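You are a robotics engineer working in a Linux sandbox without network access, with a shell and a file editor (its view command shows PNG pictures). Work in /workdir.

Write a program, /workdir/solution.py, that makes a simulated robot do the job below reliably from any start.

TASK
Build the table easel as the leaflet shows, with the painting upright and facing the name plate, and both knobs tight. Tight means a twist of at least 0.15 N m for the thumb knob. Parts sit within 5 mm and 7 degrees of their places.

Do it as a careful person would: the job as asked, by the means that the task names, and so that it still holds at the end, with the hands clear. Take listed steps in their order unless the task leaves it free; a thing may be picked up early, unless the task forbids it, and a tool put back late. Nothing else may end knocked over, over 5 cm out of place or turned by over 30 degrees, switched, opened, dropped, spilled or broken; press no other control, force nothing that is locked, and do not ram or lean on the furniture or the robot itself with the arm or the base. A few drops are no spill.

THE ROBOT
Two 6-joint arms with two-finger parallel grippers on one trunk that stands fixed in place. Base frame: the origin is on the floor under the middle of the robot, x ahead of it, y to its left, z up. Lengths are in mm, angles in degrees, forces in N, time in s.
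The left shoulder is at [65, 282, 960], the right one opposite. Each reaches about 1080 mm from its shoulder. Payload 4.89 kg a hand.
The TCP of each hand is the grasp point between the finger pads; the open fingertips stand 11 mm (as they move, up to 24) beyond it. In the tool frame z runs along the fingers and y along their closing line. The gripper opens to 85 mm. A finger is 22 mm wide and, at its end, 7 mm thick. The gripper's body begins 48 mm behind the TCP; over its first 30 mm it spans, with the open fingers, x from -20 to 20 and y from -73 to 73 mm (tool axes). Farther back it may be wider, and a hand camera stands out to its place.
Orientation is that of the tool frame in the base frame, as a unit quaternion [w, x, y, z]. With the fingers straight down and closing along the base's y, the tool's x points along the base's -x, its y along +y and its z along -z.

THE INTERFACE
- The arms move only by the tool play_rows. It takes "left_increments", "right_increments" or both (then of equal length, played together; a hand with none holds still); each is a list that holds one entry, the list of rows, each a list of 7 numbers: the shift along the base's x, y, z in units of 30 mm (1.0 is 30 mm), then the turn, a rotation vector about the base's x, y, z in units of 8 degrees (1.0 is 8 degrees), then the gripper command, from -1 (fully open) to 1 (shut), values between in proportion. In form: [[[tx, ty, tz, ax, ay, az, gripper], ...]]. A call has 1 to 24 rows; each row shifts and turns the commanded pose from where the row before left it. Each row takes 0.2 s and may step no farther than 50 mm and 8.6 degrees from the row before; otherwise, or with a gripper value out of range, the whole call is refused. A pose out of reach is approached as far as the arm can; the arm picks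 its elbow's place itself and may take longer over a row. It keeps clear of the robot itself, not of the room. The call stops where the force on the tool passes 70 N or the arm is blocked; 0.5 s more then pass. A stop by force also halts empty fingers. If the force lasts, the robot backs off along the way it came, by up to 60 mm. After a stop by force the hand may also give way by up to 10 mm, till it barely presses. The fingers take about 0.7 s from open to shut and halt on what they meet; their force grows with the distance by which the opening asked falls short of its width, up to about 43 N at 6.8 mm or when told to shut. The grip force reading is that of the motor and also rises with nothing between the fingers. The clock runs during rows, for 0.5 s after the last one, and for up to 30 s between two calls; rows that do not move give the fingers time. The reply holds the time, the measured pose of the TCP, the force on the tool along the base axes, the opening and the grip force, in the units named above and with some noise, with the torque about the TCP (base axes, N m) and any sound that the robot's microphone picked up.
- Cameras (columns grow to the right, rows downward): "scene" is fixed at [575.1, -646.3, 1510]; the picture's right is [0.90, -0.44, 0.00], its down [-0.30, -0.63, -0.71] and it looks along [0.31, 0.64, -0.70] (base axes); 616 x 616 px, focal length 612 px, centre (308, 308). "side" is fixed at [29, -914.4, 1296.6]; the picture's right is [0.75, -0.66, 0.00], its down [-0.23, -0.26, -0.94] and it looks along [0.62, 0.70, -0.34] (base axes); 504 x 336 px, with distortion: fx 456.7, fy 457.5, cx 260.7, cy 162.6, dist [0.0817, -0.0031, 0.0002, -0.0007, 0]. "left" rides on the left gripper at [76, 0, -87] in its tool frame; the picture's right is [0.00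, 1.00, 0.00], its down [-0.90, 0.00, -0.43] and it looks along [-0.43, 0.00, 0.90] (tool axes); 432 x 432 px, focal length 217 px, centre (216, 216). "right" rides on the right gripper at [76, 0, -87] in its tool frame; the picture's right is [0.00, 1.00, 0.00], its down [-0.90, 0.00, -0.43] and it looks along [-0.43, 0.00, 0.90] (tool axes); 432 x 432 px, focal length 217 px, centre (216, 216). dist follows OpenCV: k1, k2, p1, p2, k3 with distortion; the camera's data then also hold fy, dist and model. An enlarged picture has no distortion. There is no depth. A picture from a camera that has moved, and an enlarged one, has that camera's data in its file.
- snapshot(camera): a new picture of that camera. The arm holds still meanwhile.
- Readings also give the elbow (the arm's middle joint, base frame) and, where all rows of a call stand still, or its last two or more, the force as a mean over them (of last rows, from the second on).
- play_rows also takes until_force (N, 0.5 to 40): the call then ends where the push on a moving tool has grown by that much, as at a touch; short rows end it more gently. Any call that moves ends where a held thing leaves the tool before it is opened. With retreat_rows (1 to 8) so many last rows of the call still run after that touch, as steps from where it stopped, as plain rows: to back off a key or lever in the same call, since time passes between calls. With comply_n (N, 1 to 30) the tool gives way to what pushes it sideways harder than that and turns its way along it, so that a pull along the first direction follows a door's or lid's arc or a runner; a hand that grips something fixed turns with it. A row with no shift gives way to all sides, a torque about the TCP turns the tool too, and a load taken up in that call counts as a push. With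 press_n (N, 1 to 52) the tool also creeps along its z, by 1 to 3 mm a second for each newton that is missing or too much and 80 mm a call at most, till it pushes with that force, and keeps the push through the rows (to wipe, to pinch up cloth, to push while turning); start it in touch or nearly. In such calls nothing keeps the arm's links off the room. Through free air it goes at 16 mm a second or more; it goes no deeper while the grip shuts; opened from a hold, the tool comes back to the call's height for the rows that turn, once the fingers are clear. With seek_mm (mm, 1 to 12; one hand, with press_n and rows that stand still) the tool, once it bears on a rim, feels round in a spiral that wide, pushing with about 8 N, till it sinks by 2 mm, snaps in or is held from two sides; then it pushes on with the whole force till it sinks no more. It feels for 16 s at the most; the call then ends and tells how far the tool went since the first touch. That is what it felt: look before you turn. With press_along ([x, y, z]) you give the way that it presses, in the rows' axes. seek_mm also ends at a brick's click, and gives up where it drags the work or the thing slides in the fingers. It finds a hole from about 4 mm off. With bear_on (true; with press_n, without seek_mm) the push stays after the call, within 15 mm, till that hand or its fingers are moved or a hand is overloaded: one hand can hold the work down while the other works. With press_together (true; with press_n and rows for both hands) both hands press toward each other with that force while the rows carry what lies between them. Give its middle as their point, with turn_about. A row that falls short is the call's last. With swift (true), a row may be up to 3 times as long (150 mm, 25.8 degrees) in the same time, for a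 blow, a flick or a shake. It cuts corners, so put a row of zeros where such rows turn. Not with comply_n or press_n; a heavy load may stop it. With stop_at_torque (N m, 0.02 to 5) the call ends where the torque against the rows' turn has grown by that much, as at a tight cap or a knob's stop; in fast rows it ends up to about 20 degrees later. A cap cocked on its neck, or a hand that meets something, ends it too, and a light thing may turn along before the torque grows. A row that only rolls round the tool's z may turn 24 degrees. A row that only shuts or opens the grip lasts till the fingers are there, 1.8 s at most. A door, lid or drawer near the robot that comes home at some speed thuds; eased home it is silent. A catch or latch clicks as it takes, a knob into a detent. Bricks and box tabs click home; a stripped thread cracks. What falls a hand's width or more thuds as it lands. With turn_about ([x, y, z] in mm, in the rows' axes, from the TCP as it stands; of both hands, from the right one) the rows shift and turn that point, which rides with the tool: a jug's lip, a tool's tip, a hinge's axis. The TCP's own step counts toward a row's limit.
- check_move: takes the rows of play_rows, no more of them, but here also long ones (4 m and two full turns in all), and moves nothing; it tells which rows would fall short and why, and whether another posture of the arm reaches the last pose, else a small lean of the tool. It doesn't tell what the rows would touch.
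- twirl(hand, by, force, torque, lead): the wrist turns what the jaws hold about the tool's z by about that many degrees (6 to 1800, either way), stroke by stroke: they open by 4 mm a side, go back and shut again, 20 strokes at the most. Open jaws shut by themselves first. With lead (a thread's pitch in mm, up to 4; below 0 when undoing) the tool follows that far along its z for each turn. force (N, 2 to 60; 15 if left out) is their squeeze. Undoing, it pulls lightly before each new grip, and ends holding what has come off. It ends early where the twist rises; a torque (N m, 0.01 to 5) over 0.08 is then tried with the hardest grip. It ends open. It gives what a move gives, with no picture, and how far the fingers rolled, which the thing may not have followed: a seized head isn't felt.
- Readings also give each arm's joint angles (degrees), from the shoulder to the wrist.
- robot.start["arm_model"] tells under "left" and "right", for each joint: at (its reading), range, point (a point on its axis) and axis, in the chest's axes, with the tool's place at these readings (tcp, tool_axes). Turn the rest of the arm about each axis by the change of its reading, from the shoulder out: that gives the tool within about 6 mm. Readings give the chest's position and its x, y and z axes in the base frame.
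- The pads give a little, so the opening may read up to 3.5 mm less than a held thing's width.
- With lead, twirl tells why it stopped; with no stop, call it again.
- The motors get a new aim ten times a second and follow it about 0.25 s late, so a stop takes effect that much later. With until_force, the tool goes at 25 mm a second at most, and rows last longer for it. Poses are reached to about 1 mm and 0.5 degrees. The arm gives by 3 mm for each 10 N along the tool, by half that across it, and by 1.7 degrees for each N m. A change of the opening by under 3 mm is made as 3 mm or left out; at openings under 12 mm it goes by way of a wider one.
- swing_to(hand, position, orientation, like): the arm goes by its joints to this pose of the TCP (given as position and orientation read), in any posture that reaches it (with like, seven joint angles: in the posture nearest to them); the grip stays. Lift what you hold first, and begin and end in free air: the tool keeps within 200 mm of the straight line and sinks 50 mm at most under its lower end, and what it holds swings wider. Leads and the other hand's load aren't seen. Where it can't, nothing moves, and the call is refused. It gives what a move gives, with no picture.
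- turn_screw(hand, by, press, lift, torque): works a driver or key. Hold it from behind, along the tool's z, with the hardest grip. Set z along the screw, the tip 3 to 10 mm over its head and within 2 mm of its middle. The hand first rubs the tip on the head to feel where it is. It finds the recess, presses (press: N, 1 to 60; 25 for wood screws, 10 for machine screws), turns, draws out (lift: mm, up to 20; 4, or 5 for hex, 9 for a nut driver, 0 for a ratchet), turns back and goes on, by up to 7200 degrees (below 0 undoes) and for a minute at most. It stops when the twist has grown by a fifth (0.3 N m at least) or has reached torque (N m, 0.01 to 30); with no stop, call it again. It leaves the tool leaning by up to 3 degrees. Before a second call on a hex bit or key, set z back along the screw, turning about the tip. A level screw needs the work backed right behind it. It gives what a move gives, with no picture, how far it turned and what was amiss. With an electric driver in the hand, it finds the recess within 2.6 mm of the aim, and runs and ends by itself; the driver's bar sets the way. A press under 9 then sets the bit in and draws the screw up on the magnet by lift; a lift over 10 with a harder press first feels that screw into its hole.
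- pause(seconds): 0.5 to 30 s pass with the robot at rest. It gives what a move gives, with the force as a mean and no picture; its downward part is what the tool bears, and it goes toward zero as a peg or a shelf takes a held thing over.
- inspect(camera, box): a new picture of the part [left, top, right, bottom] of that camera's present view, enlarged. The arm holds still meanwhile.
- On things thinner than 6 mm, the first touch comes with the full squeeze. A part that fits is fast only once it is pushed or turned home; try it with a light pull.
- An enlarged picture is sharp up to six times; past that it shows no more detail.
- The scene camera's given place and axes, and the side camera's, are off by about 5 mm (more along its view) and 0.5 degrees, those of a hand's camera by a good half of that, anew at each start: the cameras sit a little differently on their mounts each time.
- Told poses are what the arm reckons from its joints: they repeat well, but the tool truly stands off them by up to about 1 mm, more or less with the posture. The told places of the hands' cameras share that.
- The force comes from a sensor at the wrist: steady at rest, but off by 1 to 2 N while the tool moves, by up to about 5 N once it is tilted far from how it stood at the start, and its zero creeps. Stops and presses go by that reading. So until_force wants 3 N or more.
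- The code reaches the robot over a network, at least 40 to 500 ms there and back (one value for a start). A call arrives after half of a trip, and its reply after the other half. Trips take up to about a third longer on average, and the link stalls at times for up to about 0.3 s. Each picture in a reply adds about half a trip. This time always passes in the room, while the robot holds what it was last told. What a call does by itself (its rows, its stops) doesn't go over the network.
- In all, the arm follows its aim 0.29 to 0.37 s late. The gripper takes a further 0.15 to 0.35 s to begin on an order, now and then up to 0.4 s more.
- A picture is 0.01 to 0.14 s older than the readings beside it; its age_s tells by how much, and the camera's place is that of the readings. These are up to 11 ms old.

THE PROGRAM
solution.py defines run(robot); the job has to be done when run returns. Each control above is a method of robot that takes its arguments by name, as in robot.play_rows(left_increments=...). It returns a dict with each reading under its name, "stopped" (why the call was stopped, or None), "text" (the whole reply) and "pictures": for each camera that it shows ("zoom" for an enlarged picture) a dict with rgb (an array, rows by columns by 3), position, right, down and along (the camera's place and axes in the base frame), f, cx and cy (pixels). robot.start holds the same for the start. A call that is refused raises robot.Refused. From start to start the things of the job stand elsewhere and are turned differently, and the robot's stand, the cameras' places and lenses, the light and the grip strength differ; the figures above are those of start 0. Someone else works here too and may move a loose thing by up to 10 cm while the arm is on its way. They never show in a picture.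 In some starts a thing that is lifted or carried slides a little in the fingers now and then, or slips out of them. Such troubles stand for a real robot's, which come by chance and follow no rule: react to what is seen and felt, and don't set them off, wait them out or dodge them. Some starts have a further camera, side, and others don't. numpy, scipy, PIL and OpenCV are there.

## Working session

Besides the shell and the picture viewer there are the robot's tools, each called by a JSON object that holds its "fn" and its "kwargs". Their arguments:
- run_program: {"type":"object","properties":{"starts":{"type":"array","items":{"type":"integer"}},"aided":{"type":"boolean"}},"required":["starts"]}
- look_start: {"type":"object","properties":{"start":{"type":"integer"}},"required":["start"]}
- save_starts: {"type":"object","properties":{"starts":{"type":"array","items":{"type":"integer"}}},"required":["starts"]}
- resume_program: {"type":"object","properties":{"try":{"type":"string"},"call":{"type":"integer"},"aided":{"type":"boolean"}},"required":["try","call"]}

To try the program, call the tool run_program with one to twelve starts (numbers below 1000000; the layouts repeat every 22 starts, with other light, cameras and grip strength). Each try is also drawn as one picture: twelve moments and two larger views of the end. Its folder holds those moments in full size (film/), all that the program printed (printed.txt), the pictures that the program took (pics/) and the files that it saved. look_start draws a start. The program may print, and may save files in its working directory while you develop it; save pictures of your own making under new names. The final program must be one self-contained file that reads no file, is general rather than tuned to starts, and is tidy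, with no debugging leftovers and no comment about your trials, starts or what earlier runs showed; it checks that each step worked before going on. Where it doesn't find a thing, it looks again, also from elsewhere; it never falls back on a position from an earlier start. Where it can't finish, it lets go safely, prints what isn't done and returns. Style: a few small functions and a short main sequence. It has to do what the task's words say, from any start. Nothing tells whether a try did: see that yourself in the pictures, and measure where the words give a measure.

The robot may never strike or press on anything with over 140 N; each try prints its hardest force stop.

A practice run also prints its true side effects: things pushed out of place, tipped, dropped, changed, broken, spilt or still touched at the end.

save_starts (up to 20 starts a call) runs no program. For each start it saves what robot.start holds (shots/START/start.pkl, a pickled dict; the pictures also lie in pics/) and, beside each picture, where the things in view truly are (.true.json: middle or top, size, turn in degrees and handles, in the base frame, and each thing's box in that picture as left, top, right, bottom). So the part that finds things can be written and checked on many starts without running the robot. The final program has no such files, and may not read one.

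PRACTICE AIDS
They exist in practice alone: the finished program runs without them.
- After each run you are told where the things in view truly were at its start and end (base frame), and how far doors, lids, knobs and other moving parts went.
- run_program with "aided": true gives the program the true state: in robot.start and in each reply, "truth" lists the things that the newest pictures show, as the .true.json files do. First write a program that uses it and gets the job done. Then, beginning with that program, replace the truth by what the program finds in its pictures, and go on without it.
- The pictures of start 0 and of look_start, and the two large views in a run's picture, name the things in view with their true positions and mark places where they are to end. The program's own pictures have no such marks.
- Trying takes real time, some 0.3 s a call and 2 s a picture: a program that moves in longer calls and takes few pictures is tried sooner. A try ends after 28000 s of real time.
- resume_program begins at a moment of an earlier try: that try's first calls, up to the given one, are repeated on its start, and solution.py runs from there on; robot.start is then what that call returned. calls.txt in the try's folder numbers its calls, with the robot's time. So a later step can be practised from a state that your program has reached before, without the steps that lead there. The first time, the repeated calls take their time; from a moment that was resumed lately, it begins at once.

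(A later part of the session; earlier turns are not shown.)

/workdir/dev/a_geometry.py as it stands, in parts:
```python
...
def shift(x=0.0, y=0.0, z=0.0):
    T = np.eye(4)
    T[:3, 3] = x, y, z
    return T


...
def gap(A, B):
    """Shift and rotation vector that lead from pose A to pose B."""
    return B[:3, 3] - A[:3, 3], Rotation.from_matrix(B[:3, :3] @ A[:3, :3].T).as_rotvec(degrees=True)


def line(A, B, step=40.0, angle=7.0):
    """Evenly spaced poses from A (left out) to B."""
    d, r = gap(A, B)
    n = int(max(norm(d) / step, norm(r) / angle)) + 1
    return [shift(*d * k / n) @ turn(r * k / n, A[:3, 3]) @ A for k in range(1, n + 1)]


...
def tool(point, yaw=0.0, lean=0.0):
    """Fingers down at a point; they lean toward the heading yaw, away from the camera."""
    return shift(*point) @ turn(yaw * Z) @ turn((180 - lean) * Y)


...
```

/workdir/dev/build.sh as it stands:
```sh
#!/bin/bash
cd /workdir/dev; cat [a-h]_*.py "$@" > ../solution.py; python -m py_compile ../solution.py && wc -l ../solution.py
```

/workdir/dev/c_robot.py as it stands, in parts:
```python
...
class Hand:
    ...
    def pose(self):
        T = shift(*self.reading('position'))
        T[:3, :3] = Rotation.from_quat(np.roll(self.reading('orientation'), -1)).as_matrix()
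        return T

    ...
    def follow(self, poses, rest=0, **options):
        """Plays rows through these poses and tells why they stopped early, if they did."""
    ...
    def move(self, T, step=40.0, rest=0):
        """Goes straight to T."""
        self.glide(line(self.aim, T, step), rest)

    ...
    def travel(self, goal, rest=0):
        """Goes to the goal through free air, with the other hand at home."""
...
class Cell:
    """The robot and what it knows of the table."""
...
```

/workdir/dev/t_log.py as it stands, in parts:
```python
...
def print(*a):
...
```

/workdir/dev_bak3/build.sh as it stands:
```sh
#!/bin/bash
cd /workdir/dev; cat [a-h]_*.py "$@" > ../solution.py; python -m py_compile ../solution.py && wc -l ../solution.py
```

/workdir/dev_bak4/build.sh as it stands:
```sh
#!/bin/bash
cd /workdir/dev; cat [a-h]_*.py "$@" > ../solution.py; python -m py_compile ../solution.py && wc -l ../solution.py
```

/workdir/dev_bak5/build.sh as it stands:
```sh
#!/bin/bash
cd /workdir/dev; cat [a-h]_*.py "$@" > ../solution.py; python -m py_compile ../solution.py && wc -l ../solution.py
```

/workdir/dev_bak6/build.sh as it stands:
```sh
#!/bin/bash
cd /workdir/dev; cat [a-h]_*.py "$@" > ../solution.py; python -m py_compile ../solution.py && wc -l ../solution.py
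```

```bash
cd /workdir/dev; cat f_job.py g_main.py
```

```text
# ---------------------------------------------------------------- looking

def calibrate(hand):
    """Finds how the hand's camera truly sits; tries other backgrounds if the fingers don't stand out."""
    lens = true_lens(hand.picture, hand.mount)
    for x, y in ((730, 280), (730, 500), (600, 400)):
        if lens is None:
            hand.travel(tool((x, hand.side * y, 1080)), rest=2)
            lens = true_lens(hand.cell.robot.snapshot(camera=hand.name)['pictures'][hand.name], hand.mount)
    if lens is None:
        raise Trouble(f'the {hand.name} camera does not show its fingers clearly')
    hand.lens = lens


def take_stock(cell, strays=()):
    """Looks over the whole table, and once more from other places if a part is missing."""
    views = []
    for x, places in ((730, (500, 280, 60)), (790, (400, 170, -30))):
        for hand, y in product(cell.hands, places):
            hand.travel(tool((x, hand.side * y, 1080), 0, 5), rest=2)
            views.append(hand.look())
        overhead = Overhead(views)
        if not identify(cell, overhead, strays):
            break
    missing = [name for name in ('base', *SEATS) if name not in cell.parts]
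    if missing:
        raise Trouble(f'not found: {", ".join(missing)}')
    if cell.table is None:
        cell.table = table_extent(overhead, cell.others())
        Solids.front = cell.table[0, 0]


def look_round(cell, part, marks, margin):
    """Pictures of some points near a part, from the free poses, well apart, that show them best."""
    solids, hidden, options, views = cell.solids(), cell.solids(but=[part]).hide, [], []
    centre, heights = marks.mean(0), {275, min(275, 70 + norm(np.ptp(marks, axis=0)))}
    places = product((-270, -180, -90, 0, 90), range(-210, 211, 70), heights)
    for hand, place, yaw, lean in product(cell.hands, places, (0, 70, -70), (0, 25)):
        T = tool(centre + place, yaw, lean)
        if hand.room(T, solids, 85) > 25:
            view = View(hand.picture, T @ hand.lens, hand.occluders(T))
            eye = view.eye[:3, 3]
            seen = view.shows(marks, 30) & ~hidden(eye, marks)
            options.append([1.5 * seen.mean() - norm(eye - centre) / 400 - abs(yaw) / 1000, eye, hand, T])
    for _ in range(4 if options else 0):
        _, eye, hand, T = max(options, key=lambda option: option[0])
        for option in options:
            option[0] -= max(0, 1 - norm(option[1] - eye) / 200)
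        hand.travel(T, rest=2)
        views.append(hand.look(marks, margin))
    return views


def examine(cell, name, marks, margin, guesses):
    """Looks round some points for a part that may lie in any pose, and tells whether it is found."""
    last, centre = cell.parts[name], np.r_[marks.mean(0)[:2], TABLE]
    views = look_round(cell, last, marks, margin)
    part = views and find_fallen(last, guesses, views, centre, cell.others(last))
    cell.parts[name] = part or last
    return bool(part)


def confirm(cell, name):
    """Examines a part closely where it is thought to lie."""
    return examine(cell, name, cell.parts[name].points(), 30, [cell.parts[name].T])


def search(cell, name, last):
    """Looks for a stray part where it was last, where the survey has it, and then all round."""
    guess, done = cell.parts[name], []
    guesses = [guess.T, cell.parts['base'].T @ shift(*SEATS[name])]
    field = np.array(list(product((-90, -30, 30, 90), (-90, -30, 30, 90), [TABLE + 8])))
    around = sorted(product((0, -200, 200, -400, 400), repeat=2), key=norm)[:21]
    for centre in [last.middle()[:2], guess.middle()[:2], *(last.middle()[:2] + around)]:
        centre = np.clip(centre, cell.table[0] + 70, cell.table[1] - 30)
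        if all(norm(centre - old) > 80 for old in done):
            done.append(centre)
            cell.parts[name] = last
            if examine(cell, name, field + (*centre, 0), 90, guesses) and confirm(cell, name):
                return
    raise Trouble(f'the {name} is lost')


def standoffs(hand, T):
    """Free poses a little short of T, from which the camera sees what lies there."""
    solids = hand.cell.solids()
    poses = [shift(z=up) @ T @ shift(z=-back) for back, up in ((55, 30), (30, 50), (75, 15), (0, 75), (25, 30))]
    return [pose for pose in poses if hand.room(pose, solids, hand.asked) > 6] + [shift(z=LIFT) @ T]


def refit(cell, part, guess, views, freedoms, least=0.48):
    """Fits a guess at a part to the views, and adopts it if they show it."""
    found = fit(guess, views, cell.others(part), freedoms) > least
    if found:
        part.T = guess.T
    return found


def locate(hand, part, T, mm=7.0, degrees=5.0):
    """Refits a part from a little short of the tool pose T, and tells whether it is there."""
    poses, freedoms = standoffs(hand, T), lying(part, mm, 15 if part.kind in ('collar', 'knob') else degrees)
    for pose in poses[:1] + poses[-2:-1]:
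        hand.travel(pose, rest=2)
        if refit(hand.cell, part, copy(part), [hand.look(part.points(), mm + 8)], freedoms):
            return True
    return False


def check_hold(hand):
    """Refits the held part, which may have slid or swung between the pads."""
    part, view = hand.held, hand.look(hand.held.points(), 12)
    y, pads = view.tool[:3, 1], carry(view.tool, (0, 0, 12))
    x, swing = np.cross(y, Z), 3 if part.kind in ('collar', 'crest') else 8
    part.T = view.tool @ hand.hold
    guess = copy(part)
    fit(guess, [view], hand.cell.others(part), [twist(2 * x), twist(12 * Z), twist(axis=swing * y, about=pads)], 8)
    turns = 0.4 * x, 1.5 * y, (3 if part.kind == 'knob' else 0.4) * Z
    refit(hand.cell, part, guess, [view], [twist(1.5 * e) for e in (x, y, Z)] + [twist(axis=a, about=pads) for a in turns])
    hand.hold = inv(view.tool) @ part.T


# ---------------------------------------------------------------- handling

def take(hand, part, grip):
    """Shuts the fingers on a part after a close look at it."""
    hand.asked = hand.opening = grip.open
    if not locate(hand, part, part.T @ grip.T):
        raise Trouble(f'the {part.kind} is not where it was', part)
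    hand.move(over(part.T @ grip.T, 24), rest=2)
    pads = carry(part.T @ grip.T, [(0, 0, 15)])
    if not refit(hand.cell, part, copy(part), [hand.look(pads, 75)], lying(part, 3, 0.5), 0.6):
        grip.cost += 2
        raise Trouble(f'the {part.kind} is not where it was', part)
    goal = part.T @ grip.T
    hand.move(over(goal, 20), rest=1)
    hand.follow(line(hand.aim, goal, 5), rest=1, until_force=8)
    short = (hand.pose() - goal)[:3, 3] @ (over(goal, 1) - goal)[:3, 3]
    if short < 2.5:
        hand.open(0)
    if short >= 2.5 or abs(hand.opening - grip.width + 1) > 3.5:
        grip.cost += 2
        let_go(hand, grip.open)
        raise Trouble(f'the fingers missed the {part.kind}', part)


def let_go(hand, opening, rise=LIFT):
    hand.held = None
    hand.open(opening)
    hand.move(over(hand.aim, rise), 20)


def pick(hand, part, grip):
    take(hand, part, grip)
    hand.held, hand.hold, hand.source = part, inv(grip.T), part.T
    hand.move(shift(z=LIFT) @ hand.aim, 10)


def put_down(hand, spot):
    """Sets the held part down on the table, or back in its block."""
    part = hand.held
    hand.travel(shift(z=LIFT) @ spot @ inv(hand.hold), rest=1)
    check_hold(hand)
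    hand.move(shift(z=22) @ spot @ inv(hand.hold), rest=1)
    hand.follow(line(hand.aim, shift(z=-27) @ hand.aim, 4), until_force=5)
    part.T = spot
    let_go(hand, hand.opening + 12)


def drag(cell, part, goal):
    """Slides a part that is too wide or too far to lift; it is held by one of its holes."""
    for _ in range(4):
        _, hand, grip = plan_drag(cell, part, goal)
        if hand is None:
            raise Trouble(f'the {part.kind} cannot be drawn nearer')
        take(hand, part, grip)
        hold = inv(part.T) @ hand.aim
        hand.glide([T @ hold for T in line(part.T, goal, 12, 3)], rest=1)
        part.T = goal
        let_go(hand, grip.open, 15)
        if not locate(hand, part, goal @ grip.T, 20, 12):
            raise Trouble(f'the {part.kind} did not follow the hand', part)
        d, r = gap(part.T, goal)
        if norm(d) < 12 and norm(r) < 6:
            return


def clear_lane(cell, part, site):
    """A path along which a part can slide; for the wide painting, loose parts are set aside."""
    loose = [name for name in SEATS if part.kind == 'painting' and kind_of(name) in FLAT and name not in cell.seated]
    path = slide_path(cell, part, cell.solids(but=[part, *map(cell.parts.get, loose)]))
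    lane = Solids([Part(part.kind, shift(z=TABLE - part.points()[:, 2].min()) @ T) for T in path])
    for name in loose:
        if lane.distance(cell.parts[name].points()).min() < 12:
            relocate(cell, name, site, lane)
    return path


def slide(cell, part, path):
    """Slides a part that no grip suits, with the fingertips pressed on its top, as long as it is seen to follow."""
    path, hand, press, opening = plan_slide(cell, part, path)
    hand.asked = hand.opening = opening
    if not locate(hand, part, part.T @ press):
        raise Trouble(f'the {part.kind} is not where it was', part)
    hand.move(shift(z=15) @ part.T @ press, rest=1)
    hand.follow(line(hand.aim, shift(z=-19) @ hand.aim, 4), until_force=5)
    for i in range(1, len(path), 4):
        hold, leg = inv(part.T) @ hand.aim, [part.T] + path[i:i + 4]
        poses = [T @ hold for A, B in zip(leg, leg[1:]) for T in line(A, B, 7, 4)]
        stopped = hand.follow([hand.aim] * 2 + poses, rest=1, press_n=10, press_along=[0, 0, -1])
        part.T = leg[-1]
        due = part.points()
        seen = refit(cell, part, copy(part), [hand.look(due, 25)], lying(part, 12, 15, 2, 2))
        if stopped or not seen or norm(part.points() - due, axis=1).max() > 18:
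            break
    hand.move(shift(z=LIFT + 10) @ hand.aim, 10, rest=2)
    hand.aim = hand.pose()


def relocate(cell, name, site, lane=Solids([])):
    """Moves a part to a place off the lane from which it can be seated; a fallen one is turned up step by step."""
    for _ in range(6):
        part = cell.parts[name]
        spot, hand, grip = plan_relocation(cell, name, site, lane)
        turned = spot is None or not (upright(part.T) and upright(spot))
        if spot is None:
            slide(cell, part, clear_lane(cell, part, site))
        elif hand is None:
            drag(cell, part, spot)
        else:
            pick(hand, part, grip)
            put_down(hand, spot)
        if turned and not confirm(cell, name):
            raise Trouble(f'the {name} did not stay where it was put', part)
        if plan_seating(cell, name, site)[1]:
            return
    raise Trouble(f'the {name} cannot be made ready')


def place_base(cell):
    """Draws the base to where both arms reach it; parts in the way are set aside."""
    site, away = choose_site(cell)
    for name in SEATS:
        if cell.parts[name] in away or not upright(cell.parts[name].T):
            relocate(cell, name, site, sweep(cell.parts['base'], site))
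    if site is not cell.parts['base'].T:
        drag(cell, cell.parts['base'], site)


# ---------------------------------------------------------------- seating

def bearers(name):
    """The parts that lead this one to its seat, with points that mark where it enters them."""
    kind, _, number = name.partition(' ')
    if kind in ('post', 'plate'):
        return {'base': oblong(*SIZE[kind][:2], 30, *SEATS[name][:2])}
    if kind in ('painting', 'crest'):
        return {'ledge': oblong(133, 10, 18)} if kind == 'painting' else {'rail': MORTISE + 12 * Z}
    top = np.r_[oblong(10, 10, SHOULDER), [186.5 * Z]]
    return {f'post {n}': top for n in number or '12'}


def vantage(hand, near, marks, tried):
    """The free pose, close to this one and not yet tried, from which the camera best sees these points."""
    cell, part = hand.cell, hand.held
    solids, load = cell.solids(but=[part]), carry(hand.hold, OUTLINE[part.kind])
    aside = near[:3, 1]
    ahead = np.cross(aside, Z)
    best = (-1e9, near)
    for x, y, z, lean in product((0, 40, 80, 120), (25, -25, 45, -45, 70, -70), (0, 40, 90), (0, 20)):
        T = shift(*x * ahead + y * aside + z * Z) @ near @ turn(-lean * Y)
        cost = (norm((T - near)[:3, 3]) + 3 * lean + norm((T - hand.aim)[:3, 3]) / 10) / 400
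        cost += any(norm((T - old)[:3, 3]) < 35 for old in tried)
        if 1 - cost > best[0] and hand.room(T, solids, load=load) > 8:
            view = View(hand.picture, T @ hand.lens, hand.occluders(T))
            hidden = Solids([*cell.others(part), Part(part.kind, T @ hand.hold)]).hide
            seen = [view.shows(marks + d, 25) & ~hidden(view.eye[:3, 3], marks + d) for d in (3 * aside, -3 * aside)]
            best = max(best, (np.mean(seen) - cost, T), key=lambda option: option[0])
    tried.append(best[1])
    return best[1]


def sight_bearer(hand, name, marks):
    """Refits a part of the easel that the next one goes onto, and tells whether it is there."""
    cell, part = hand.cell, hand.cell.parts[name]
    anchor = part.at(z=SHOULDER if part.kind == 'post' else 0)
    if part.kind == 'post' and 'rail' in cell.seated:
        if not sight_bearer(hand, 'rail', marks):
            return False
        anchor = min((cell.parts['rail'].at(x) for x in (SPAN, -SPAN)), key=lambda hole: norm(hole - anchor))
    height = TABLE + SEATS.get(name, (0, 0, 0))[2]
    guess = Part(part.kind, shift(*anchor[:2], height) @ turn(heading(part.T) * Z))
    if part.kind != 'post':
        views = [hand.look(part.points(), 8), hand.look(marks, 25)]
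        return refit(cell, part, guess, views, lying(guess, 6, 3, 0.3, 1.0))
    freedoms = [twist(1.2 * X), twist(1.2 * Y), twist(0.3 * Z)]
    if 'rail' not in cell.seated:
        freedoms = [twist(5 * X), twist(5 * Y), twist(0.7 * Z)]
        freedoms += [twist(axis=a, about=guess.at(z=175)) for a in (1.5 * X, 1.5 * Y, 3 * Z)]
    return refit(cell, part, guess, [hand.look(marks, 18)], freedoms)


def seat_and_mouth(cell, name):
    """Poses of a part in its seat and where it begins to enter."""
    base, leads = cell.parts['base'].T, [cell.parts[n] for n in bearers(name)]
    seat, lead = base @ shift(*SEATS[name]), leads[0]
    entry = TABLE + ENTRY[kind_of(name)]
    if lead.kind == 'base':
        return seat, shift(z=entry - TABLE - SEATS[name][2]) @ seat
    poses = []
    for height in (TABLE + SEATS[name][2], entry):
        points = np.array([part.at(z=height - part.T[2, 3]) for part in leads])
        along = points[0] - points[1] if len(leads) == 2 else lead.T[:3, 0]
        off = (np.degrees(np.arctan2(along[1], along[0])) - heading(base) + 45) % 90 - 45
        poses.append(shift(*points.mean(0)[:2], height) @ turn((heading(base) + off) * Z))
    return poses


def hover(hand, name, yaw, tried):
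    """Brings the held part beside its place, so that the camera sees both, and refits them."""
    cell = hand.cell
    near = shift(z=22) @ seat_and_mouth(cell, name)[1] @ turn(yaw * Z) @ inv(hand.hold)
    for bearer, marks in bearers(name).items():
        marks = carry(cell.parts[bearer].T, marks)
        hand.travel(vantage(hand, near, marks, tried), rest=2)
        if not sight_bearer(hand, bearer, marks):
            return False
    check_hold(hand)
    return True


PECKS = np.array([(0, 0), (0, 1), (0, -1), (1, 0), (-1, 0), (1, 1), (-1, -1), (1, -1), (-1, 1), (0, 2), (0, -2)])


def rise_to(hand, height):
    """Lifts the held part straight up till its lowest point is at this height."""
    hand.move(shift(z=max(0, height - hand.held.points()[:, 2].min())) @ hand.aim, 10)


def peck(hand, above, seat):
    """Lowers the held part from the one pose toward the other till it bears, and gives its height."""
    rise_to(hand, above[2, 3])
    hand.move(above @ inv(hand.hold), rest=2)
    hand.follow(line(hand.aim, shift(z=-5) @ seat @ inv(hand.hold), 4), until_force=8)
    return hand.held.T[2, 3]


def shortfall(hand, seat):
    """How far the highest corner of the held part's underside is seen to be over its seat."""
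    check_hold(hand)
    return carry(hand.held.T, oblong(*SIZE[hand.held.kind][:2], 0))[:, 2].max() - seat[2, 3]


def lower(hand, seat, mouth, pecks):
    """Lowers the held part into its seat; tries round about while it stands on a rim."""
    depth = mouth[2, 3] - seat[2, 3]
    for x, y in pecks * (0.9 if depth < 11 else 1.5):
        nudge = shift(*mouth[:3, :3] @ (x, y, 0))
        peck(hand, nudge @ shift(z=4) @ mouth, nudge @ seat)
        if (short := shortfall(hand, seat)) < depth - min(26 if depth > 30 else 7, depth / 2):
            break
    else:
        return False
    for _ in range(3):
        if short > 3:
            level = shift(*hand.held.T[:2, 3], hand.held.T[2, 3] + 1) @ turn(heading(hand.held.T) * Z)
            hand.move(level @ inv(hand.hold), rest=1)
            hand.follow(line(hand.aim, shift(z=-5) @ nudge @ seat @ inv(hand.hold), 4), until_force=10)
            short = shortfall(hand, seat)
    return True


def catch_thread(hand, seat, mouth, pecks):
    """Sets the held knob on its stud. It has caught if it sinks 2 mm below the tip, which is 8 over the rail."""
    inward = hand.cell.parts['rail'].at() - seat[:3, 3]
    beside = shift(*35 * inward[:2] / norm(inward[:2]))
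    rail = peck(hand, beside @ shift(z=6) @ mouth, beside @ seat)
    for x, y in pecks * 1.3:
        nudge = shift(*mouth[:3, :3] @ (x, y, 0))
        if 4 < peck(hand, nudge @ shift(z=rail - seat[2, 3] + 3) @ mouth, nudge @ seat) - rail < 7:
            return True
    hand.move(turn(45 * Z, hand.held.at()) @ hand.aim)
    return False


def insert(hand, name, yaw):
    """Brings the held part into its seat; looks again from elsewhere if it does not go in."""
    tried, way = [], catch_thread if hand.held.kind == 'knob' else lower
    for count in (5, 11, 11):
        if hover(hand, name, yaw, tried):
            seat, mouth = (T @ turn(yaw * Z) for T in seat_and_mouth(hand.cell, name))
            hand.travel(shift(z=16) @ mouth @ inv(hand.hold))
            if way(hand, seat, mouth, PECKS[:count]):
                return
            rise_to(hand, mouth[2, 3] + 16)
    raise Trouble(f'the {name} does not go in')


def tighten(hand):
    """Screws the held knob down till the twist is well over what counts as tight."""
    knob, hand.held = hand.held, None
    for _ in range(6):
        stopped = hand.note(hand.cell.robot.twirl(hand=hand.name, by=1800, force=20, torque=0.22, lead=1.0))
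        hand.aim = hand.pose()
        if stopped:
            break
    if 'torque asked' not in (stopped or ''):
        raise Trouble('the knob did not screw on', knob)


def install(cell, name):
    """One step of the leaflet: fetches a part, seats it, and looks whether it stays there."""
    site = cell.parts['base'].T
    if plan_seating(cell, name, site)[1] is None:
        relocate(cell, name, site)
    _, hand, grip, goal = plan_seating(cell, name, site)
    part, yaw = cell.parts[name], heading(inv(site) @ goal)
    unsure = part.kind not in ALIKE and not upright(part.T)
    pick(hand, part, grip)
    insert(hand, name, yaw)
    rise = ENTRY[part.kind] + TABLE - part.T[2, 3] + 22
    if part.kind == 'knob':
        tighten(hand)
    let_go(hand, grip.width + 8, rise)
    part.T = seat_and_mouth(cell, name)[0] @ turn(yaw * Z)
    if not locate(hand, part, part.T @ grip.T, 6, 3) or (unsure and confirm(cell, name) and not in_seat(cell, name)):
        raise Trouble(f'the {name} is not in its seat', part)
    cell.seated.append(name)


def in_seat(cell, name):
    d, r = gap(cell.parts['base'].T @ shift(*SEATS[name]), cell.parts[name].T)
    return norm(d) < 3.5 and any(norm(gap(turn(yaw * Z), turn(r))[1]) < 5 for yaw in ALIKE.get(kind_of(name), [0]))


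# ---------------------------------------------------------------- the whole job

def clear_hands(cell):
    """Puts back whatever is held, and takes both hands away from the table."""
    for hand in cell.hands:
        if hand.held:
            put_down(hand, hand.source)
    for hand in sorted(cell.hands, key=lambda hand: -norm((hand.aim - hand.home)[:3, 3])):
        hand.travel(hand.home)
        hand.open(85)


def see_through(cell, step, *names):
    """Does a step; after a mishap it looks over the table anew, finds what has strayed and tries again."""
    for _ in range(6):
        try:
            return step(cell, *names)
        except Trouble as trouble:
            print(f'Trying again: {trouble}.')
            strays = {name: cell.parts[name] for name in SEATS if name in names or cell.parts[name] is trouble.lost}
            clear_hands(cell)
            take_stock(cell, strays)
            for name, last in strays.items():
                search(cell, name, last)
            if names and in_seat(cell, *names):
                return cell.seated.extend(names)
    raise Trouble('the same step went wrong six times')


def run(robot):
    cell = Cell(robot)
    try:
        for hand in cell.hands:
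            calibrate(hand)
        take_stock(cell)
        see_through(cell, place_base)
        for name in SEATS:
            see_through(cell, install, name)
        clear_hands(cell)
        print('The easel is built.')
    except (Trouble, robot.Refused) as trouble:
        print(f'Not done: {", ".join(name for name in SEATS if name not in cell.seated)} ({trouble}).')
        with suppress(Trouble, robot.Refused):
            clear_hands(cell)
```

```bash
cd /workdir/dev; cat t_truth.py t_log.py t_job.py t_force.py t_resume.py t_x.py; cat ed.py; cat ../brief.sh
```

```text
NAMES = {'easel base': 'base', 'easel post': 'post', 'collar': 'collar', 'easel ledge': 'ledge', 'panel painting': 'painting',
         'clamp bar': 'bar', 'top rail': 'rail', 'sun crest': 'crest', 'stamped name plate': 'plate', 'thumb knob': 'knob',
         'post block': 'post block', 'panel block': 'panel block'}


def true_parts(things):
    parts = {}
    for t in things:
        kind = NAMES.get(t['name'])
        if kind:
            name = kind
            if kind in ('post', 'collar', 'knob'):
                name = kind + (' 2' if kind + ' 1' in parts else ' 1')
            parts[name] = Part(kind, shift(*t['centre'][:2], t['foot_top_z'][0]) @ turn((t['yaw'] + 15 * (kind == 'knob')) * Z))
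    if 'panel block' not in parts and 'plate' in parts and 'painting' in parts:
        parts['panel block'] = Part('panel block', shift(*(parts['plate'].at() + parts['painting'].at())[:2] / 2, 740) @ turn(heading(parts['plate'].T) * Z))
    if 'post block' not in parts and 'crest' in parts:
        parts['post block'] = Part('post block', shift(*parts['crest'].at()[:2], 740) @ turn(heading(parts['crest'].T) * Z))
    return parts


def dump(view):
    return dict(rgb=view.rgb, eye=view.eye, balls=view.balls, f=view.f, cx=view.centre[0] + .5, cy=view.centre[1] + .5, tool=getattr(view, 'tool', None))


def undump(d):
    v = View(d, d['eye'], d['balls']); v.tool = d['tool']
    return v


def overlay(view, parts, others=(), scale=1, color=(0, 255, 0)):
    im = cv2.resize(view.rgb, None, fx=scale, fy=scale, interpolation=cv2.INTER_CUBIC)
    for p in parts:
        pts, _ = visible_edges(p, view, [o for o in others if o is not p])
        for u, v in (view.project(pts) + .5) * scale - .5:
            cv2.circle(im, (int(round(u * 16)), int(round(v * 16))), 12, color, -1, cv2.LINE_AA, 4)
    return im


def restore(cell, st):
    cell.parts = {n: Part(k, T) for n, (k, T) in st['parts'].items()}
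    cell.table, cell.seated = st['table'], list(st['seated'])
    Solids.front = cell.table[0, 0]
    for h, d in zip(cell.hands, st['hands']):
        for k, v in d.items():
            setattr(h, k, v)


import pickle, time as _time
np.set_printoptions(precision=2, suppress=True, linewidth=170)
_print, _log = print, []


def print(*a):
    text = ' '.join(map(str, a))
    if not _log:
        _log.append(open('log.txt', 'w'))
    _log[0].write(text + '\n'); _log[0].flush()
    if text.startswith(('Trying', 'Not done', 'The easel')):
        _print(text[:200])


DEV = dict(truth={}, n=0, cell=None, depth=0, fits=[], calls=0)


def _true_of(part):
    best = None
    for t in DEV['truth'].values():
        if NAMES.get(t['name']) == part.kind:
            d = norm(np.array(t['centre']) - part.middle())
            if best is None or d < best[0]:
                best = (d, t)


class Spy:
    def __init__(self, robot):
        self._r, self.start, self.Refused = robot, robot.start, robot.Refused
        self._note(robot.start)

    def _note(self, reply):
        if reply.get('truth'):
            DEV['truth'] = dict(enumerate(reply['truth']))

    def __getattr__(self, name):
        def call(**kw):
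            reply = getattr(self._r, name)(**kw)
            DEV['calls'] += 1
            self._note(reply)
            if reply.get('stopped'):
                h = 'left' if 'left_increments' in kw or kw.get('hand') == 'left' else 'right'
                print('      [%d] stop:' % DEV['calls'], reply['stopped'][:70], 'F', reply.get(h + '_force'), 'M', reply.get(h + '_moment'), 'op', reply.get(h + '_opening'))
            if name == 'twirl':
                print('   twirl', reply['fingers rolled'], reply['strokes'], reply['stopped'], reply['time_s'], reply[kw['hand'] + '_position'])
            if 'sound' in reply.get('text', '').lower() or 'thud' in reply.get('text', ''):
                print('      [%d] heard:' % DEV['calls'], [l for l in reply['text'].splitlines() if 'sound' in l.lower() or 'thud' in l])
            return reply
        return call


_fit = fit


def fit(part, views, others, freedoms, *a, **kw):
    before = part.T
    q = _fit(part, views, others, freedoms, *a, **kw)
    import sys
    caller = sys._getframe(1).f_code.co_name
    if caller == '<genexpr>': caller = sys._getframe(2).f_code.co_name
    if caller == 'refit':
        caller = sys._getframe(2).f_code.co_name
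        d, r = gap(before, part.T)
        t = _true_of(part)
        err = (part.middle() - t['centre']) if t else None
        DEV['n'] += 1
        print('    fit#%d [%d] t=%.0f %s %s q=%.2f moved' % (DEV['n'], DEV['calls'], DEV['cell'].readings.get('time_s', 0), caller, part.kind, q), d, r, 'err', err, t and 'yaw %.1f/%s z%s' % (heading(part.T), t['yaw'], t['foot_top_z']))
        im = overlay(views[0], [part], others, 2 if views[0].rgb.shape[0] < 500 else 1)
        cv2.imwrite('f%03d_%s.jpg' % (DEV['n'], part.kind.replace(' ', '')), im[:, :, ::-1])
        DEV['fits'].append(dict(n=DEV['n'], caller=caller, kind=part.kind, before=before, after=part.T, q=q, views=[dump(v) for v in views],
                                others=[(o.kind, o.T) for o in others], freedoms=np.array(freedoms), truth=t))
    return q


def save_state(cell, tag):
    state = dict(parts={n: (p.kind, p.T) for n, p in cell.parts.items()}, table=cell.table, seated=list(cell.seated), calls=DEV['calls'], start={k: v for k, v in cell.robot.start.items()},
                 hands=[dict(aim=h.aim, lens=h.lens, mount=h.mount, opening=h.opening, asked=h.asked, picture={k: v for k, v in h.picture.items()}) for h in cell.hands])
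    pickle.dump(state, open('state_%s.pkl' % tag.replace(' ', ''), 'wb'))
    print('== state', tag, 'call', DEV['calls'], 't', cell.readings.get('time_s'))


_follow = Hand.follow


def _logged_follow(self, poses, rest=0, **options):
    r = _follow(self, poses, rest, **options)
    d, w = gap(self.aim, self.pose())
    if (norm(d) > 1.2 or norm(w) > 0.4) and (rest or options) or norm(d) > 6:
        print('      [%d] off aim' % DEV['calls'], d, w, 'rest', rest, options, 'F', self.reading('force'))
    return r


Hand.follow = _logged_follow


_peck, _install, _take_stock, _pick, _drag, _see, _choose = peck, install, take_stock, pick, drag, see_through, choose_site


def peck(hand, above, seat):
    h = _peck(hand, above, seat)
    print('   peck above seat %.1f' % (h - seat[2, 3]))
    return h


_shortfall = shortfall


def shortfall(hand, seat):
    h = _shortfall(hand, seat)
    print('   shortfall %.1f' % h)
    return h


def pick(hand, part, grip):
    print('  pick', part.kind, hand.name, 'lean', 180 - _tilt(part.T @ grip.T), 'w', round(grip.width), 'cost %.1f' % grip.cost, 'at', part.at(), round(heading(part.T)))
    return _pick(hand, part, grip)


def drag(cell, part, goal):
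    print('  drag', part.kind, part.at(), round(heading(part.T)), '->', goal[:2, 3], round(heading(goal)))
    return _drag(cell, part, goal)


def take_stock(cell, strays=()):
    DEV['n'] += 1
    if cell.parts:
        cv2.imwrite('f%03d_lost.jpg' % DEV['n'], cell.look().rgb[:, :, ::-1])
        for t in DEV['truth'].values():
            if t['name'] in NAMES and (t.get('tilt') or 0) > 3:
                print('   TILTED', t)
        save_state(cell, 'lost%d' % DEV['n'])
    try:
        _take_stock(cell, strays)
    finally:
        errs = [(round(norm(p.middle() - _true_of(p)['centre']), 1), n) for n, p in cell.parts.items() if _true_of(p)]
        print('  stock', sorted(errs)[::-1][:4], len(cell.parts), 'table', None if cell.table is None else cell.table.ravel())


def see_through(cell, step, *names):
    _see(cell, step, *names)
    save_state(cell, names[0] if names else 'site')


_find_fallen, _plan_relocation, _put_down = find_fallen, plan_relocation, put_down
DEV['finds'] = []


def _tilt(T):
    return round(float(np.degrees(np.arccos(np.clip(T[2, 2], -1, 1)))))


def find_fallen(last, guesses, views, centre, others):
    t0 = _time.process_time()
    part = _find_fallen(last, guesses, views, centre, others)
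    ts = [t for t in DEV['truth'].values() if NAMES.get(t['name']) == last.kind and all(norm(o.middle() - t['centre']) > 8 for o in others if o.kind == last.kind)]
    t = ts[0] if ts else None
    DEV['n'] += 1
    print('  find#%d [%d] %s at' % (DEV['n'], DEV['calls'], last.kind), centre[:2].round(), '->', part and 'tilt %d q %.2f err %s' % (_tilt(part.T), match(part, views, others), t and (part.middle() - t['centre']).round(1)),
          'true', t and (t['centre'], t.get('tilt'), t['foot_top_z'][0]), 'cpu %.0f' % (_time.process_time() - t0))
    cv2.imwrite('f%03d_find.jpg' % DEV['n'], np.hstack([overlay(v, [part] if part else [], others) for v in views])[:, :, ::-1])
    DEV['finds'].append(dict(n=DEV['n'], kind=last.kind, last=last.T, guesses=guesses, views=[dump(v) for v in views], centre=centre, others=[(o.kind, o.T) for o in others], t=t, found=part and part.T))
    pickle.dump(DEV['finds'], open('finds.pkl', 'wb'))
    return part


def plan_relocation(cell, name, site, lane):
    t0 = _time.process_time()
    save_state(cell, 'reloc%d' % DEV['n'])
    spot, hand, grip = _plan_relocation(cell, name, site, lane)
    print('  relocate', name, 'tilt', _tilt(cell.parts[name].T), '->', 'slide' if spot is None else (_tilt(spot), spot[:3, 3].round()), 'cpu %.0f' % (_time.process_time() - t0))
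    return spot, hand, grip


_plan_slide = plan_slide


def plan_slide(cell, part, path):
    t0 = _time.process_time()
    r = _plan_slide(cell, part, path)
    print('  slide', part.kind, r[1].name, len(r[0]), 'steps', part.middle().round(), '->', Part(part.kind, r[0][-1]).middle().round(), 'turn', gap(part.T, r[0][-1])[1].round(), 'cpu %.0f' % (_time.process_time() - t0))
    return r


_run, _Cell = run, Cell


class Cell(_Cell):
    def __init__(self, robot):
        super().__init__(robot)
        DEV['cell'] = self


def run(robot):
    try:
        _run(Spy(robot))
    except BaseException:
        import traceback
        print(traceback.format_exc())
        raise
    finally:
        pickle.dump(DEV['fits'], open('fits.pkl', 'wb'))

_insert = insert
DEV['dropped'] = set()


def insert(hand, name, yaw):
    cell = hand.cell
    rng = DEV.setdefault('rng', np.random.default_rng(int(abs(cell.robot.start['left_position'][0] * 10 + cell.robot.start['right_position'][1] * 1000))))
    chance = DEV.setdefault('chance', CHANCE[int(rng.integers(len(CHANCE)))] if isinstance(CHANCE, list) else CHANCE)
    if name not in DEV['dropped'] and rng.random() < chance.get(kind_of(name), 0):
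        DEV['dropped'].add(name)
        near = shift(z=22) @ seat_and_mouth(cell, name)[1] @ turn(yaw * Z) @ inv(hand.hold)
        route = hand.route(near)
        k = int(rng.integers(3, max(4, min(12, len(route) - 2))))
        path = ([hand.aim] + route)[:k + 4]
        k = max(1, len(path) - 4)
        rows = [[*(d / 30).tolist(), *(r / 8).tolist(), 1 if i < k else 1 - min(85, hand.opening + 8) / 42.5] for i, (d, r) in enumerate(map(gap, path, path[1:]))]
        hand.note(cell.robot.play_rows(**{f'{hand.name}_increments': [rows]}))
        hand.aim = hand.pose()
        part, hand.held = hand.held, None
        hand.open(85)
        print('FORCED DROP', name, 'row', k, 'of', len(route), part.middle())
        raise Trouble(f'forced drop of {name}', part)
    DEV['dropped'].add(name)
    return _insert(hand, name, yaw)


_see2 = see_through


def see_through(cell, step, *names):
    _see2(cell, step, *names)
    if names and names[0] == LAST:
        raise Trouble('harness ends here')


def run(robot):
    st = pickle.load(open('/workdir/runs/' + RESUME, 'rb'))
    robot = Spy(robot)
    DEV['calls'] = st['calls']
    robot.start = st.get('start') or pickle.load(open('/workdir/shots/0/start.pkl', 'rb'))
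    cell = DEV['cell'] = Cell(robot)
    restore(cell, st)
    cell.readings.update(robot.pause(seconds=0.5))
    try:
        job(cell)
    except Trouble as e:
        print('TROUBLE', e)
    finally:
        pickle.dump(DEV['fits'], open('fits.pkl', 'wb'))

CHANCE = [{'ledge': 0.5, 'painting': 1, 'bar': 0.4, 'rail': 0.4, 'knob': 0.3, 'crest': 0.5, 'plate': 0.6},
          {'collar': 0.2, 'bar': 0.5, 'rail': 0.5, 'knob': 0.5, 'crest': 0.8, 'plate': 0.9}]
LAST = None
def sub(f, old, new, n=1):
    s=open(f).read()
    assert s.count(old)>=1, (f, old)
    open(f,'w').write(s.replace(old,new) if n==0 else s.replace(old,new,n))
def between(f, a, b, new):
    s=open(f).read(); i=s.index(a); j=s.index(b,i) if b else len(s)
    open(f,'w').write(s[:i]+new+s[j:])
#!/bin/bash
# brief.sh RUN from-pattern to-pattern
sed -n "/$2/,/${3:-ZZZZ}/p" /workdir/runs/$1/log.txt | grep -v -e "off aim" -e "force on the tool changed" -e "== state lost" | sed 's/np.float64//g; s/  */ /g; s/moved \(\[[^]]*\]\) \[[^]]*\]/mv \1/; s/.size.: \[[^]]*\], //' | awk '/peck/{printf "%s%s", (p?" ":"  pecks "), $NF; p=1; next} {if(p)print ""; p=0; print}' | cut -c1-150
```

```bash
cd /workdir/dev; cat > t_x.py <<'EOF'


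def run(robot):
    np.set_printoptions(precision=2, suppress=True, linewidth=170)
    cell = Cell(robot)
    cell.parts = {}
    for hand, y, yaw, lean in ((cell.hands[0], 60, -70, 20), (cell.hands[0], 0, 20, 0), (cell.hands[1], -20, 100, 30), (cell.hands[1], 40, 0, 0)):
        T = tool((720, y, 1000), yaw, lean)
        hand.travel(shift(30, 40, 30) @ T, rest=2)
        hand.travel(shift(z=12) @ T)
        hand.move(T, rest=2)
        print('at', *gap(T, hand.pose()))
        A = T @ inv(hand.pose())
        hand.move(A @ T, rest=2)
        print('  corrected', *gap(T, hand.pose()))
        for z in (-6, -12, -25):
            hand.follow(line(hand.aim, shift(z=z) @ A @ T, 4), until_force=8)
            print('  down', z, *gap(shift(z=z) @ T, hand.pose()))
        hand.move(A @ T, 10)
        hand.move(shift(y=0.9) @ A @ T, rest=2)
        print('  up, nudged', *gap(shift(y=0.9) @ T, hand.pose()))
        hand.follow(line(hand.aim, shift(y=0.9, z=-6) @ A @ T, 4), until_force=8)
        print('  down', *gap(shift(y=0.9, z=-6) @ T, hand.pose()))
EOF
./build.sh t_x.py; cd ..; ./brief.sh 026_start118 "FORCED DROP painting" | head -50
```

```text
1765 ../solution.py
FORCED DROP painting row 4 of 7 [706.58 -22.38 875.24]
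Trying again: forced drop of painting.
 TILTED {'name': 'panel painting', 'centre': [773.0, -49.0, 763.0], 'yaw': -115.0, 'tilt': 64, 'foot_top_z': [740.0, 785.0]}
 stock [((220.1), 'painting'), ((3.2), 'post 1'), ((3.1), 'ledge'), ((2.9), 'post 2')] 16 table [ 577.5 -607.5 1013.32 647.5 ]
 find#55 [295] painting at [707. -22.] -> tilt 64 q 0.78 err [ 1.7 0.7 -0.7] true ([773.0, -49.0, 763.0], 64, 740.0) cpu 18
 find#56 [305] painting at [775. -48.] -> tilt 64 q 0.77 err [ 1.1 0.7 -0.4] true ([773.0, -49.0, 763.0], 64, 740.0) cpu 20
== state reloc56 call 305 t 696.0
 relocate painting tilt 64 -> slide cpu 1
== state reloc56 call 305 t 696.0
 relocate rail tilt 0 -> (0, array([ 625., -350., 740.])) cpu 0
 pick rail right lean 0 w 26 cost 0.0 at [ 667.6 -347.26 740.25] 63
 fit#57 [307] t=721 locate rail q=0.83 mv [ 0.53 0.06 -0.07] err [ 1.16 -0.22 0.18] yaw 63.5/-116.0 z[740.0, 752.0]
 fit#58 [309] t=723 take rail q=0.84 mv [ 0.02 0.19 -0.08] err [ 1.16 -0.04 0.09] yaw 63.5/-116.0 z[740.0, 752.0]
 fit#59 [315] t=731 check_hold rail q=0.93 mv [-0.06 0.03 0.07] err [0.98 0.21 0.48] yaw 89.4/-91.0 z[770.0, 782.0]
== state reloc59 call 319 t 738.0
 relocate knob 2 tilt 0 -> (0, array([900., -75., 740.])) cpu 0
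 pick knob right lean 20 w 26 cost 2.0 at [861.13 -45.86 740.05] -1
 fit#60 [321] t=742 locate knob q=0.93 mv [-0.13 -0.37 0.44] err [ 1.99 -0.27 0.49] yaw 2.7/-12.0 z[740.0, 760.0]
 fit#61 [323] t=743 take knob q=0.92 mv [-0.18 -0.17 0.05] err [ 1.8 -0.44 0.54] yaw 2.7/-12.0 z[740.0, 760.0]
 fit#62 [329] t=752 check_hold knob q=0.80 mv [ 0.01 -0.24 0.1 ] err [ 1.13 -0.4 1.28] yaw -0.5/-16.0 z[769.0, 790.0]
 slide painting right 29 steps [774. -48. 763.] -> [ 714. -250. 763.] turn [-0. 0. -6.] cpu 0
 fit#63 [335] t=763 locate painting q=0.99 mv [-0.27 1. 0.36] err [ 0.78 1.77 -0.11] yaw -115.4/-115.0 z[740.0, 785.0]
 fit#64 [339] t=770 slide painting q=0.54 mv [-11.07 22.54 1.37] err [ 7.33 -17.88 2.23] yaw -102.3/-115.0 z[740.0, 785.0]
 find#65 [351] painting at [780. -66.] -> tilt 64 q 0.77 err [1.2 0.3 0.5] true ([773.0, -49.0, 762.0], 64, 740.0) cpu 22
== state reloc65 call 351 t 798.0
 relocate painting tilt 64 -> slide cpu 1
 slide painting right 29 steps [774. -49. 763.] -> [ 714. -250. 763.] turn [ 0. -0. -6.] cpu 0
 fit#66 [353] t=828 locate painting q=0.99 mv [-0.45 1.53 0.47] err [0.69 1.82 0.95] yaw -115.4/-115.0 z[740.0, 785.0]
 fit#67 [357] t=835 slide painting q=0.49 mv [-15.17 12.34 0.18] err [ 7.79 -16.94 1.66] yaw -119.6/-115.0 z[740.0, 785.0]
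 find#68 [368] painting at [781. -66.] -> tilt 64 q 0.91 err [ 1.3 -0.3 -0.3] true ([772.0, -49.0, 763.0], 64, 740.0) cpu 24
== state reloc68 call 368 t 862.2
 relocate painting tilt 64 -> slide cpu 1
 slide painting right 29 steps [773. -49. 763.] -> [ 713. -251. 763.] turn [ 0. -0. -6.] cpu 0
 fit#69 [370] t=895 locate painting q=0.99 mv [-0.29 1.19 0.51] err [0.97 0.96 0.18] yaw -115.3/-115.0 z[740.0, 785.0]
 fit#70 [374] t=902 slide painting q=0.50 mv [-13.03 22.96 1.18] err [ 6.63 -13.79 2.26] yaw -102.1/-115.0 z[740.0, 785.0]
 find#71 [386] painting at [779. -63.] -> tilt 64 q 0.84 err [ 0.5 -0.2 -0.4] true ([773.0, -49.0, 763.0], 64, 740.0) cpu 28
== state reloc71 call 386 t 930.2
 relocate painting tilt 64 -> slide cpu 1
 slide painting right 27 steps [773. -49. 763.] -> [ 735. -243. 763.] turn [ 0. -0. 18.] cpu 0
 fit#72 [388] t=963 locate painting q=0.99 mv [-0.83 -0.43 0.72] err [-0.31 -0.63 0.35] yaw -115.4/-115.0 z[740.0, 785.0]
 fit#73 [392] t=970 slide painting q=0.47 mv [-6.03 10.99 -0.08] err [ 16.61 -17.24 0.51] yaw -115.8/-115.0 z[740.0, 785.0]
 find#74 [403] painting at [795. -78.] -> tilt 64 q 0.94 err [ 0.8 -0.5 0.6] true ([773.0, -49.0, 762.0], 64, 740.0) cpu 28
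== state reloc74 call 403 t 994.6
 relocate painting tilt 64 -> slide cpu 1
 slide painting right 29 steps [774. -50. 763.] -> [ 714. -251. 763.] turn [ 0. -0. -6.] cpu 0
 fit#75 [405] t=1030 locate painting q=0.99 mv [-0.39 1.21 0.53] err [0.38 0.81 1.05] yaw -115.4/-115.0 z[740.0, 785.0]
 fit#76 [409] t=1037 slide painting q=0.49 mv [-13.46 10.28 0.18] err [ 8.05 -22.01 1.89] yaw -115.8/-115.0 z[740.0, 785.0]
 find#77 [422] painting at [781. -71.] -> tilt 64 q 0.83 err [0.7 0.3 0.6] true ([773.0, -50.0, 762.0], 64, 740.0) cpu 23
== state reloc77 call 422 t 1066.3
 relocate painting tilt 64 -> slide cpu 1
```

{"fn": "run_program", "kwargs": {"starts": [0,3], "aided": true}}

```text
start 0: the program ran to its end; ended at 64 s after 42 calls; force stops 0; side effects: none; picture: runs/027_start0/film.png
truly, at the start (base frame, mm): easel base middle [882.0, 116.0, 755.0], turned 172.0 degrees; easel post middle [880.0, 378.0, 839.0], turned -78.0 degrees; collar middle [870.0, 474.0, 750.0], turned -88.0 degrees; easel post middle [903.0, 271.0, 839.0], turned -78.0 degrees; collar middle [1027.0, 270.0, 750.0], turned 158.0 degrees; easel ledge middle [695.0, 127.0, 749.0], turned -77.0 degrees; panel painting middle [789.0, -150.0, 791.0], turned -114.0 degrees; clamp bar middle [676.0, 407.0, 748.0], turned 75.0 degrees; top rail middle [805.0, -345.0, 746.0], turned 9.0 degrees; sun crest middle [892.0, 325.0, 787.0], turned -78.0 degrees; stamped name plate middle [725.0, -122.0, 765.0], turned -114.0 degrees; thumb knob middle [937.0, -51.0, 750.0], turned -79.0 degrees; thumb knob middle [633.0, -197.0, 750.0], turned -1.0 degrees; post block middle [892.0, 325.0, 753.0], turned -78.0 degrees; panel block middle [757.0, -136.0, 749.0], turned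 -114.0 degrees
truly, at the end (base frame, mm): easel base middle [882.0, 116.0, 755.0], turned 172.0 degrees; easel post middle [880.0, 378.0, 839.0], turned -78.0 degrees; collar middle [870.0, 474.0, 750.0], turned -88.0 degrees; easel post middle [903.0, 271.0, 839.0], turned -78.0 degrees; collar middle [1027.0, 270.0, 750.0], turned 158.0 degrees; easel ledge middle [695.0, 127.0, 749.0], turned -77.0 degrees; panel painting middle [789.0, -150.0, 791.0], turned -114.0 degrees; clamp bar middle [676.0, 407.0, 748.0], turned 75.0 degrees; top rail middle [805.0, -345.0, 746.0], turned 9.0 degrees; sun crest middle [892.0, 325.0, 787.0], turned -78.0 degrees; stamped name plate middle [725.0, -122.0, 765.0], turned -114.0 degrees; thumb knob middle [937.0, -51.0, 750.0], turned -79.0 degrees; thumb knob middle [633.0, -197.0, 750.0], turned -1.0 degrees; panel block middle [757.0, -136.0, 749.0], turned -114.0 degrees; post block middle [892.0, 325.0, 753.0], turned -78.0 degrees
at [ 0.1 -0.3  0.1] [ 0.1  -0.17  0.04]
  corrected [ 0.1 -0.3  0.2] [ 0.1  -0.17  0.04]
  down -6 [ 0.2 -0.1  0.3] [ 0.1  -0.17  0.04]
  down -12 [ 0.1 -0.3  0.2] [ 0.1  -0.17  0.04]
  down -25 [ 0.1 -0.2  0.3] [ 0.01 -0.11  0.02]
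  up, nudged [ 0.4 -0.2 -0.2] [ 0.1  -0.17  0.04]
  down [ 0.3  0.  -0.2] [ 0.01 -0.11  0.02]
at [ 0.5 -0.3 -0.4] [0.07 0.25 0.04]
  corrected [-0.5 -0.   0.7] [-0.21 -0.15  0.04]
  down -6 [-0.5  0.1  0.5] [-0.21 -0.15  0.04]
  down -12 [-0.6  0.1  0.5] [-0.21 -0.15  0.04]
  down -25 [-0.6  0.1  0. ] [-0.21 -0.15  0.04]
  up, nudged [0.  0.1 0.7] [-0.21 -0.15  0.04]
  down [-0.2  0.2  0.3] [-0.21 -0.15  0.04]
at [ 0.1 -0.2  0.2] [-0.07  0.16  0.04]
  corrected [ 0.  -0.3  0.2] [ 0.36 -0.02 -0.1 ]
  down -6 [ 0.3 -0.2  0.3] [0.28 0.01 0.08]
  down -12 [0.4 0.1 0.2] [ 0.36 -0.02 -0.1 ]
  down -25 [ 0.2 -0.1  0. ] [0.28 0.01 0.08]
  up, nudged [ 0.5 -0.1  0.2] [ 0.36 -0.02 -0.1 ]
  down [ 0.4 -0.3  0.2] [0.28 0.01 0.08]
at [0.3 0.2 0.3] [-0.   -0.11  0.23]
  corrected [0.2 0.2 0.3] [ 0.   -0.11 -0.23]
  down -6 [ 0.1  0.1 -0.4] [ 0.   -0.11 -0.23]
  down -12 [0.4 0.2 0.3] [ 0.   -0.23 -0.23]
  down -25 [0.3 0.2 0.5] [ 0.   -0.11 -0.23]
  up, nudged [0.4 0.3 0.6] [ 0.   -0.11 -0.23]
  down [-0.1  0.2  0. ] [ 0.   -0.11 -0.23]

start 3: the program ran to its end; ended at 70 s after 42 calls; force stops 0; side effects: none; picture: runs/027_start3/film.png
truly, at the start (base frame, mm): easel base middle [811.0, 48.0, 755.0], turned -77.0 degrees; easel post middle [911.0, 403.0, 839.0], turned -96.0 degrees; collar middle [713.0, 397.0, 750.0], turned -68.0 degrees; easel post middle [899.0, 293.0, 839.0], turned -96.0 degrees; collar middle [701.0, 260.0, 750.0], turned -85.0 degrees; easel ledge middle [1006.0, -2.0, 749.0], turned 100.0 degrees; panel painting middle [895.0, -189.0, 791.0], turned -90.0 degrees; clamp bar middle [825.0, 488.0, 748.0], turned 8.0 degrees; top rail middle [732.0, -206.0, 746.0], turned 110.0 degrees; sun crest middle [905.0, 348.0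, 787.0], turned -96.0 degrees; stamped name plate middle [825.0, -189.0, 765.0], turned -90.0 degrees; thumb knob middle [969.0, -284.0, 750.0], turned 154.0 degrees; thumb knob middle [683.0, -399.0, 750.0], turned 11.0 degrees; panel block middle [860.0, -189.0, 749.0], turned -90.0 degrees; post block middle [905.0, 348.0, 753.0], turned -96.0 degrees
truly, at the end (base frame, mm): easel base middle [811.0, 48.0, 755.0], turned -77.0 degrees; easel post middle [911.0, 403.0, 839.0], turned -96.0 degrees; collar middle [713.0, 397.0, 750.0], turned -68.0 degrees; easel post middle [899.0, 293.0, 839.0], turned -96.0 degrees; collar middle [701.0, 260.0, 750.0], turned -85.0 degrees; easel ledge middle [1006.0, -2.0, 749.0], turned 100.0 degrees; panel painting middle [895.0, -189.0, 791.0], turned -90.0 degrees; clamp bar middle [825.0, 488.0, 748.0], turned 8.0 degrees; top rail middle [732.0, -206.0, 746.0], turned 110.0 degrees; sun crest middle [905.0, 348.0, 787.0], turned -96.0 degrees; stamped name plate middle [825.0, -189.0, 765.0], turned -90.0 degrees; thumb knob middle [969.0, -284.0, 750.0], turned 154.0 degrees; thumb knob middle [683.0, -399.0, 750.0], turned 11.0 degrees; panel block middle [860.0, -189.0, 749.0], turned -90.0 degrees; post block middle [905.0, 348.0, 753.0], turned -96.0 degrees
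at [-0.6 -0.1 -0.1] [-0.02  0.05 -0.  ]
  corrected [ 0.6  0.6 -0.1] [-0.02  0.05 -0.  ]
  down -6 [1.  0.3 0.8] [-0.02  0.05 -0.  ]
  down -12 [0.9 0.3 0.5] [-0.02  0.05 -0.  ]
  down -25 [0.5 0.3 0.5] [-0.02  0.05 -0.  ]
  up, nudged [ 0.7 -0.6  0.5] [-0.02  0.05 -0.  ]
  down [1.3 0.3 0.2] [-0.02  0.05 -0.  ]
at [0.  0.1 0.4] [-0.13  0.09 -0.19]
  corrected [ 0.1  0.1 -0.7] [-0.13  0.09 -0.19]
  down -6 [0.  0.1 0. ] [-0.13  0.09 -0.19]
  down -12 [ 0.2 -0.  -0.8] [-0.13  0.09 -0.19]
  down -25 [ 0.3  0.  -0.1] [-0.13  0.09 -0.19]
  up, nudged [ 0.2  0.1 -0.3] [-0.13  0.09 -0.19]
  down [ 0.4  0.2 -0.8] [-0.13  0.09 -0.19]
at [ 0.1 -0.1  0.4] [ 0.05 -0.09  0.06]
  corrected [ 0.  -0.2 -0.7] [ 0.05 -0.09  0.06]
  down -6 [ 0.1 -0.2  0.1] [ 0.05 -0.09  0.06]
  down -12 [-0.1 -0.3 -0.2] [ 0.05 -0.09  0.06]
  down -25 [ 0.2 -0.1  0. ] [ 0.05 -0.09  0.06]
  up, nudged [0.6 0.2 0. ] [ 0.05 -0.09  0.06]
  down [ 0.7 -0.2 -0.4] [ 0.05 -0.09  0.06]
at [ 0.1 -0.1  0.3] [-0.23  0.11  0.23]
  corrected [0. 0. 0.] [ 0.34 -0.23 -0.34]
  down -6 [ 0.1 -0.2 -0.4] [ 0.34 -0.23 -0.34]
  down -12 [ 0.1  0.  -0.8] [ 0.34 -0.23 -0.34]
  down -25 [ 0.2  0.  -0.4] [ 0.34 -0.23 -0.34]
  up, nudged [ 0.6  0.2 -0.5] [ 0.34 -0.23 -0.34]
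  down [ 0.4  0.  -0.3] [ 0.34 -0.23 -0.34]
```

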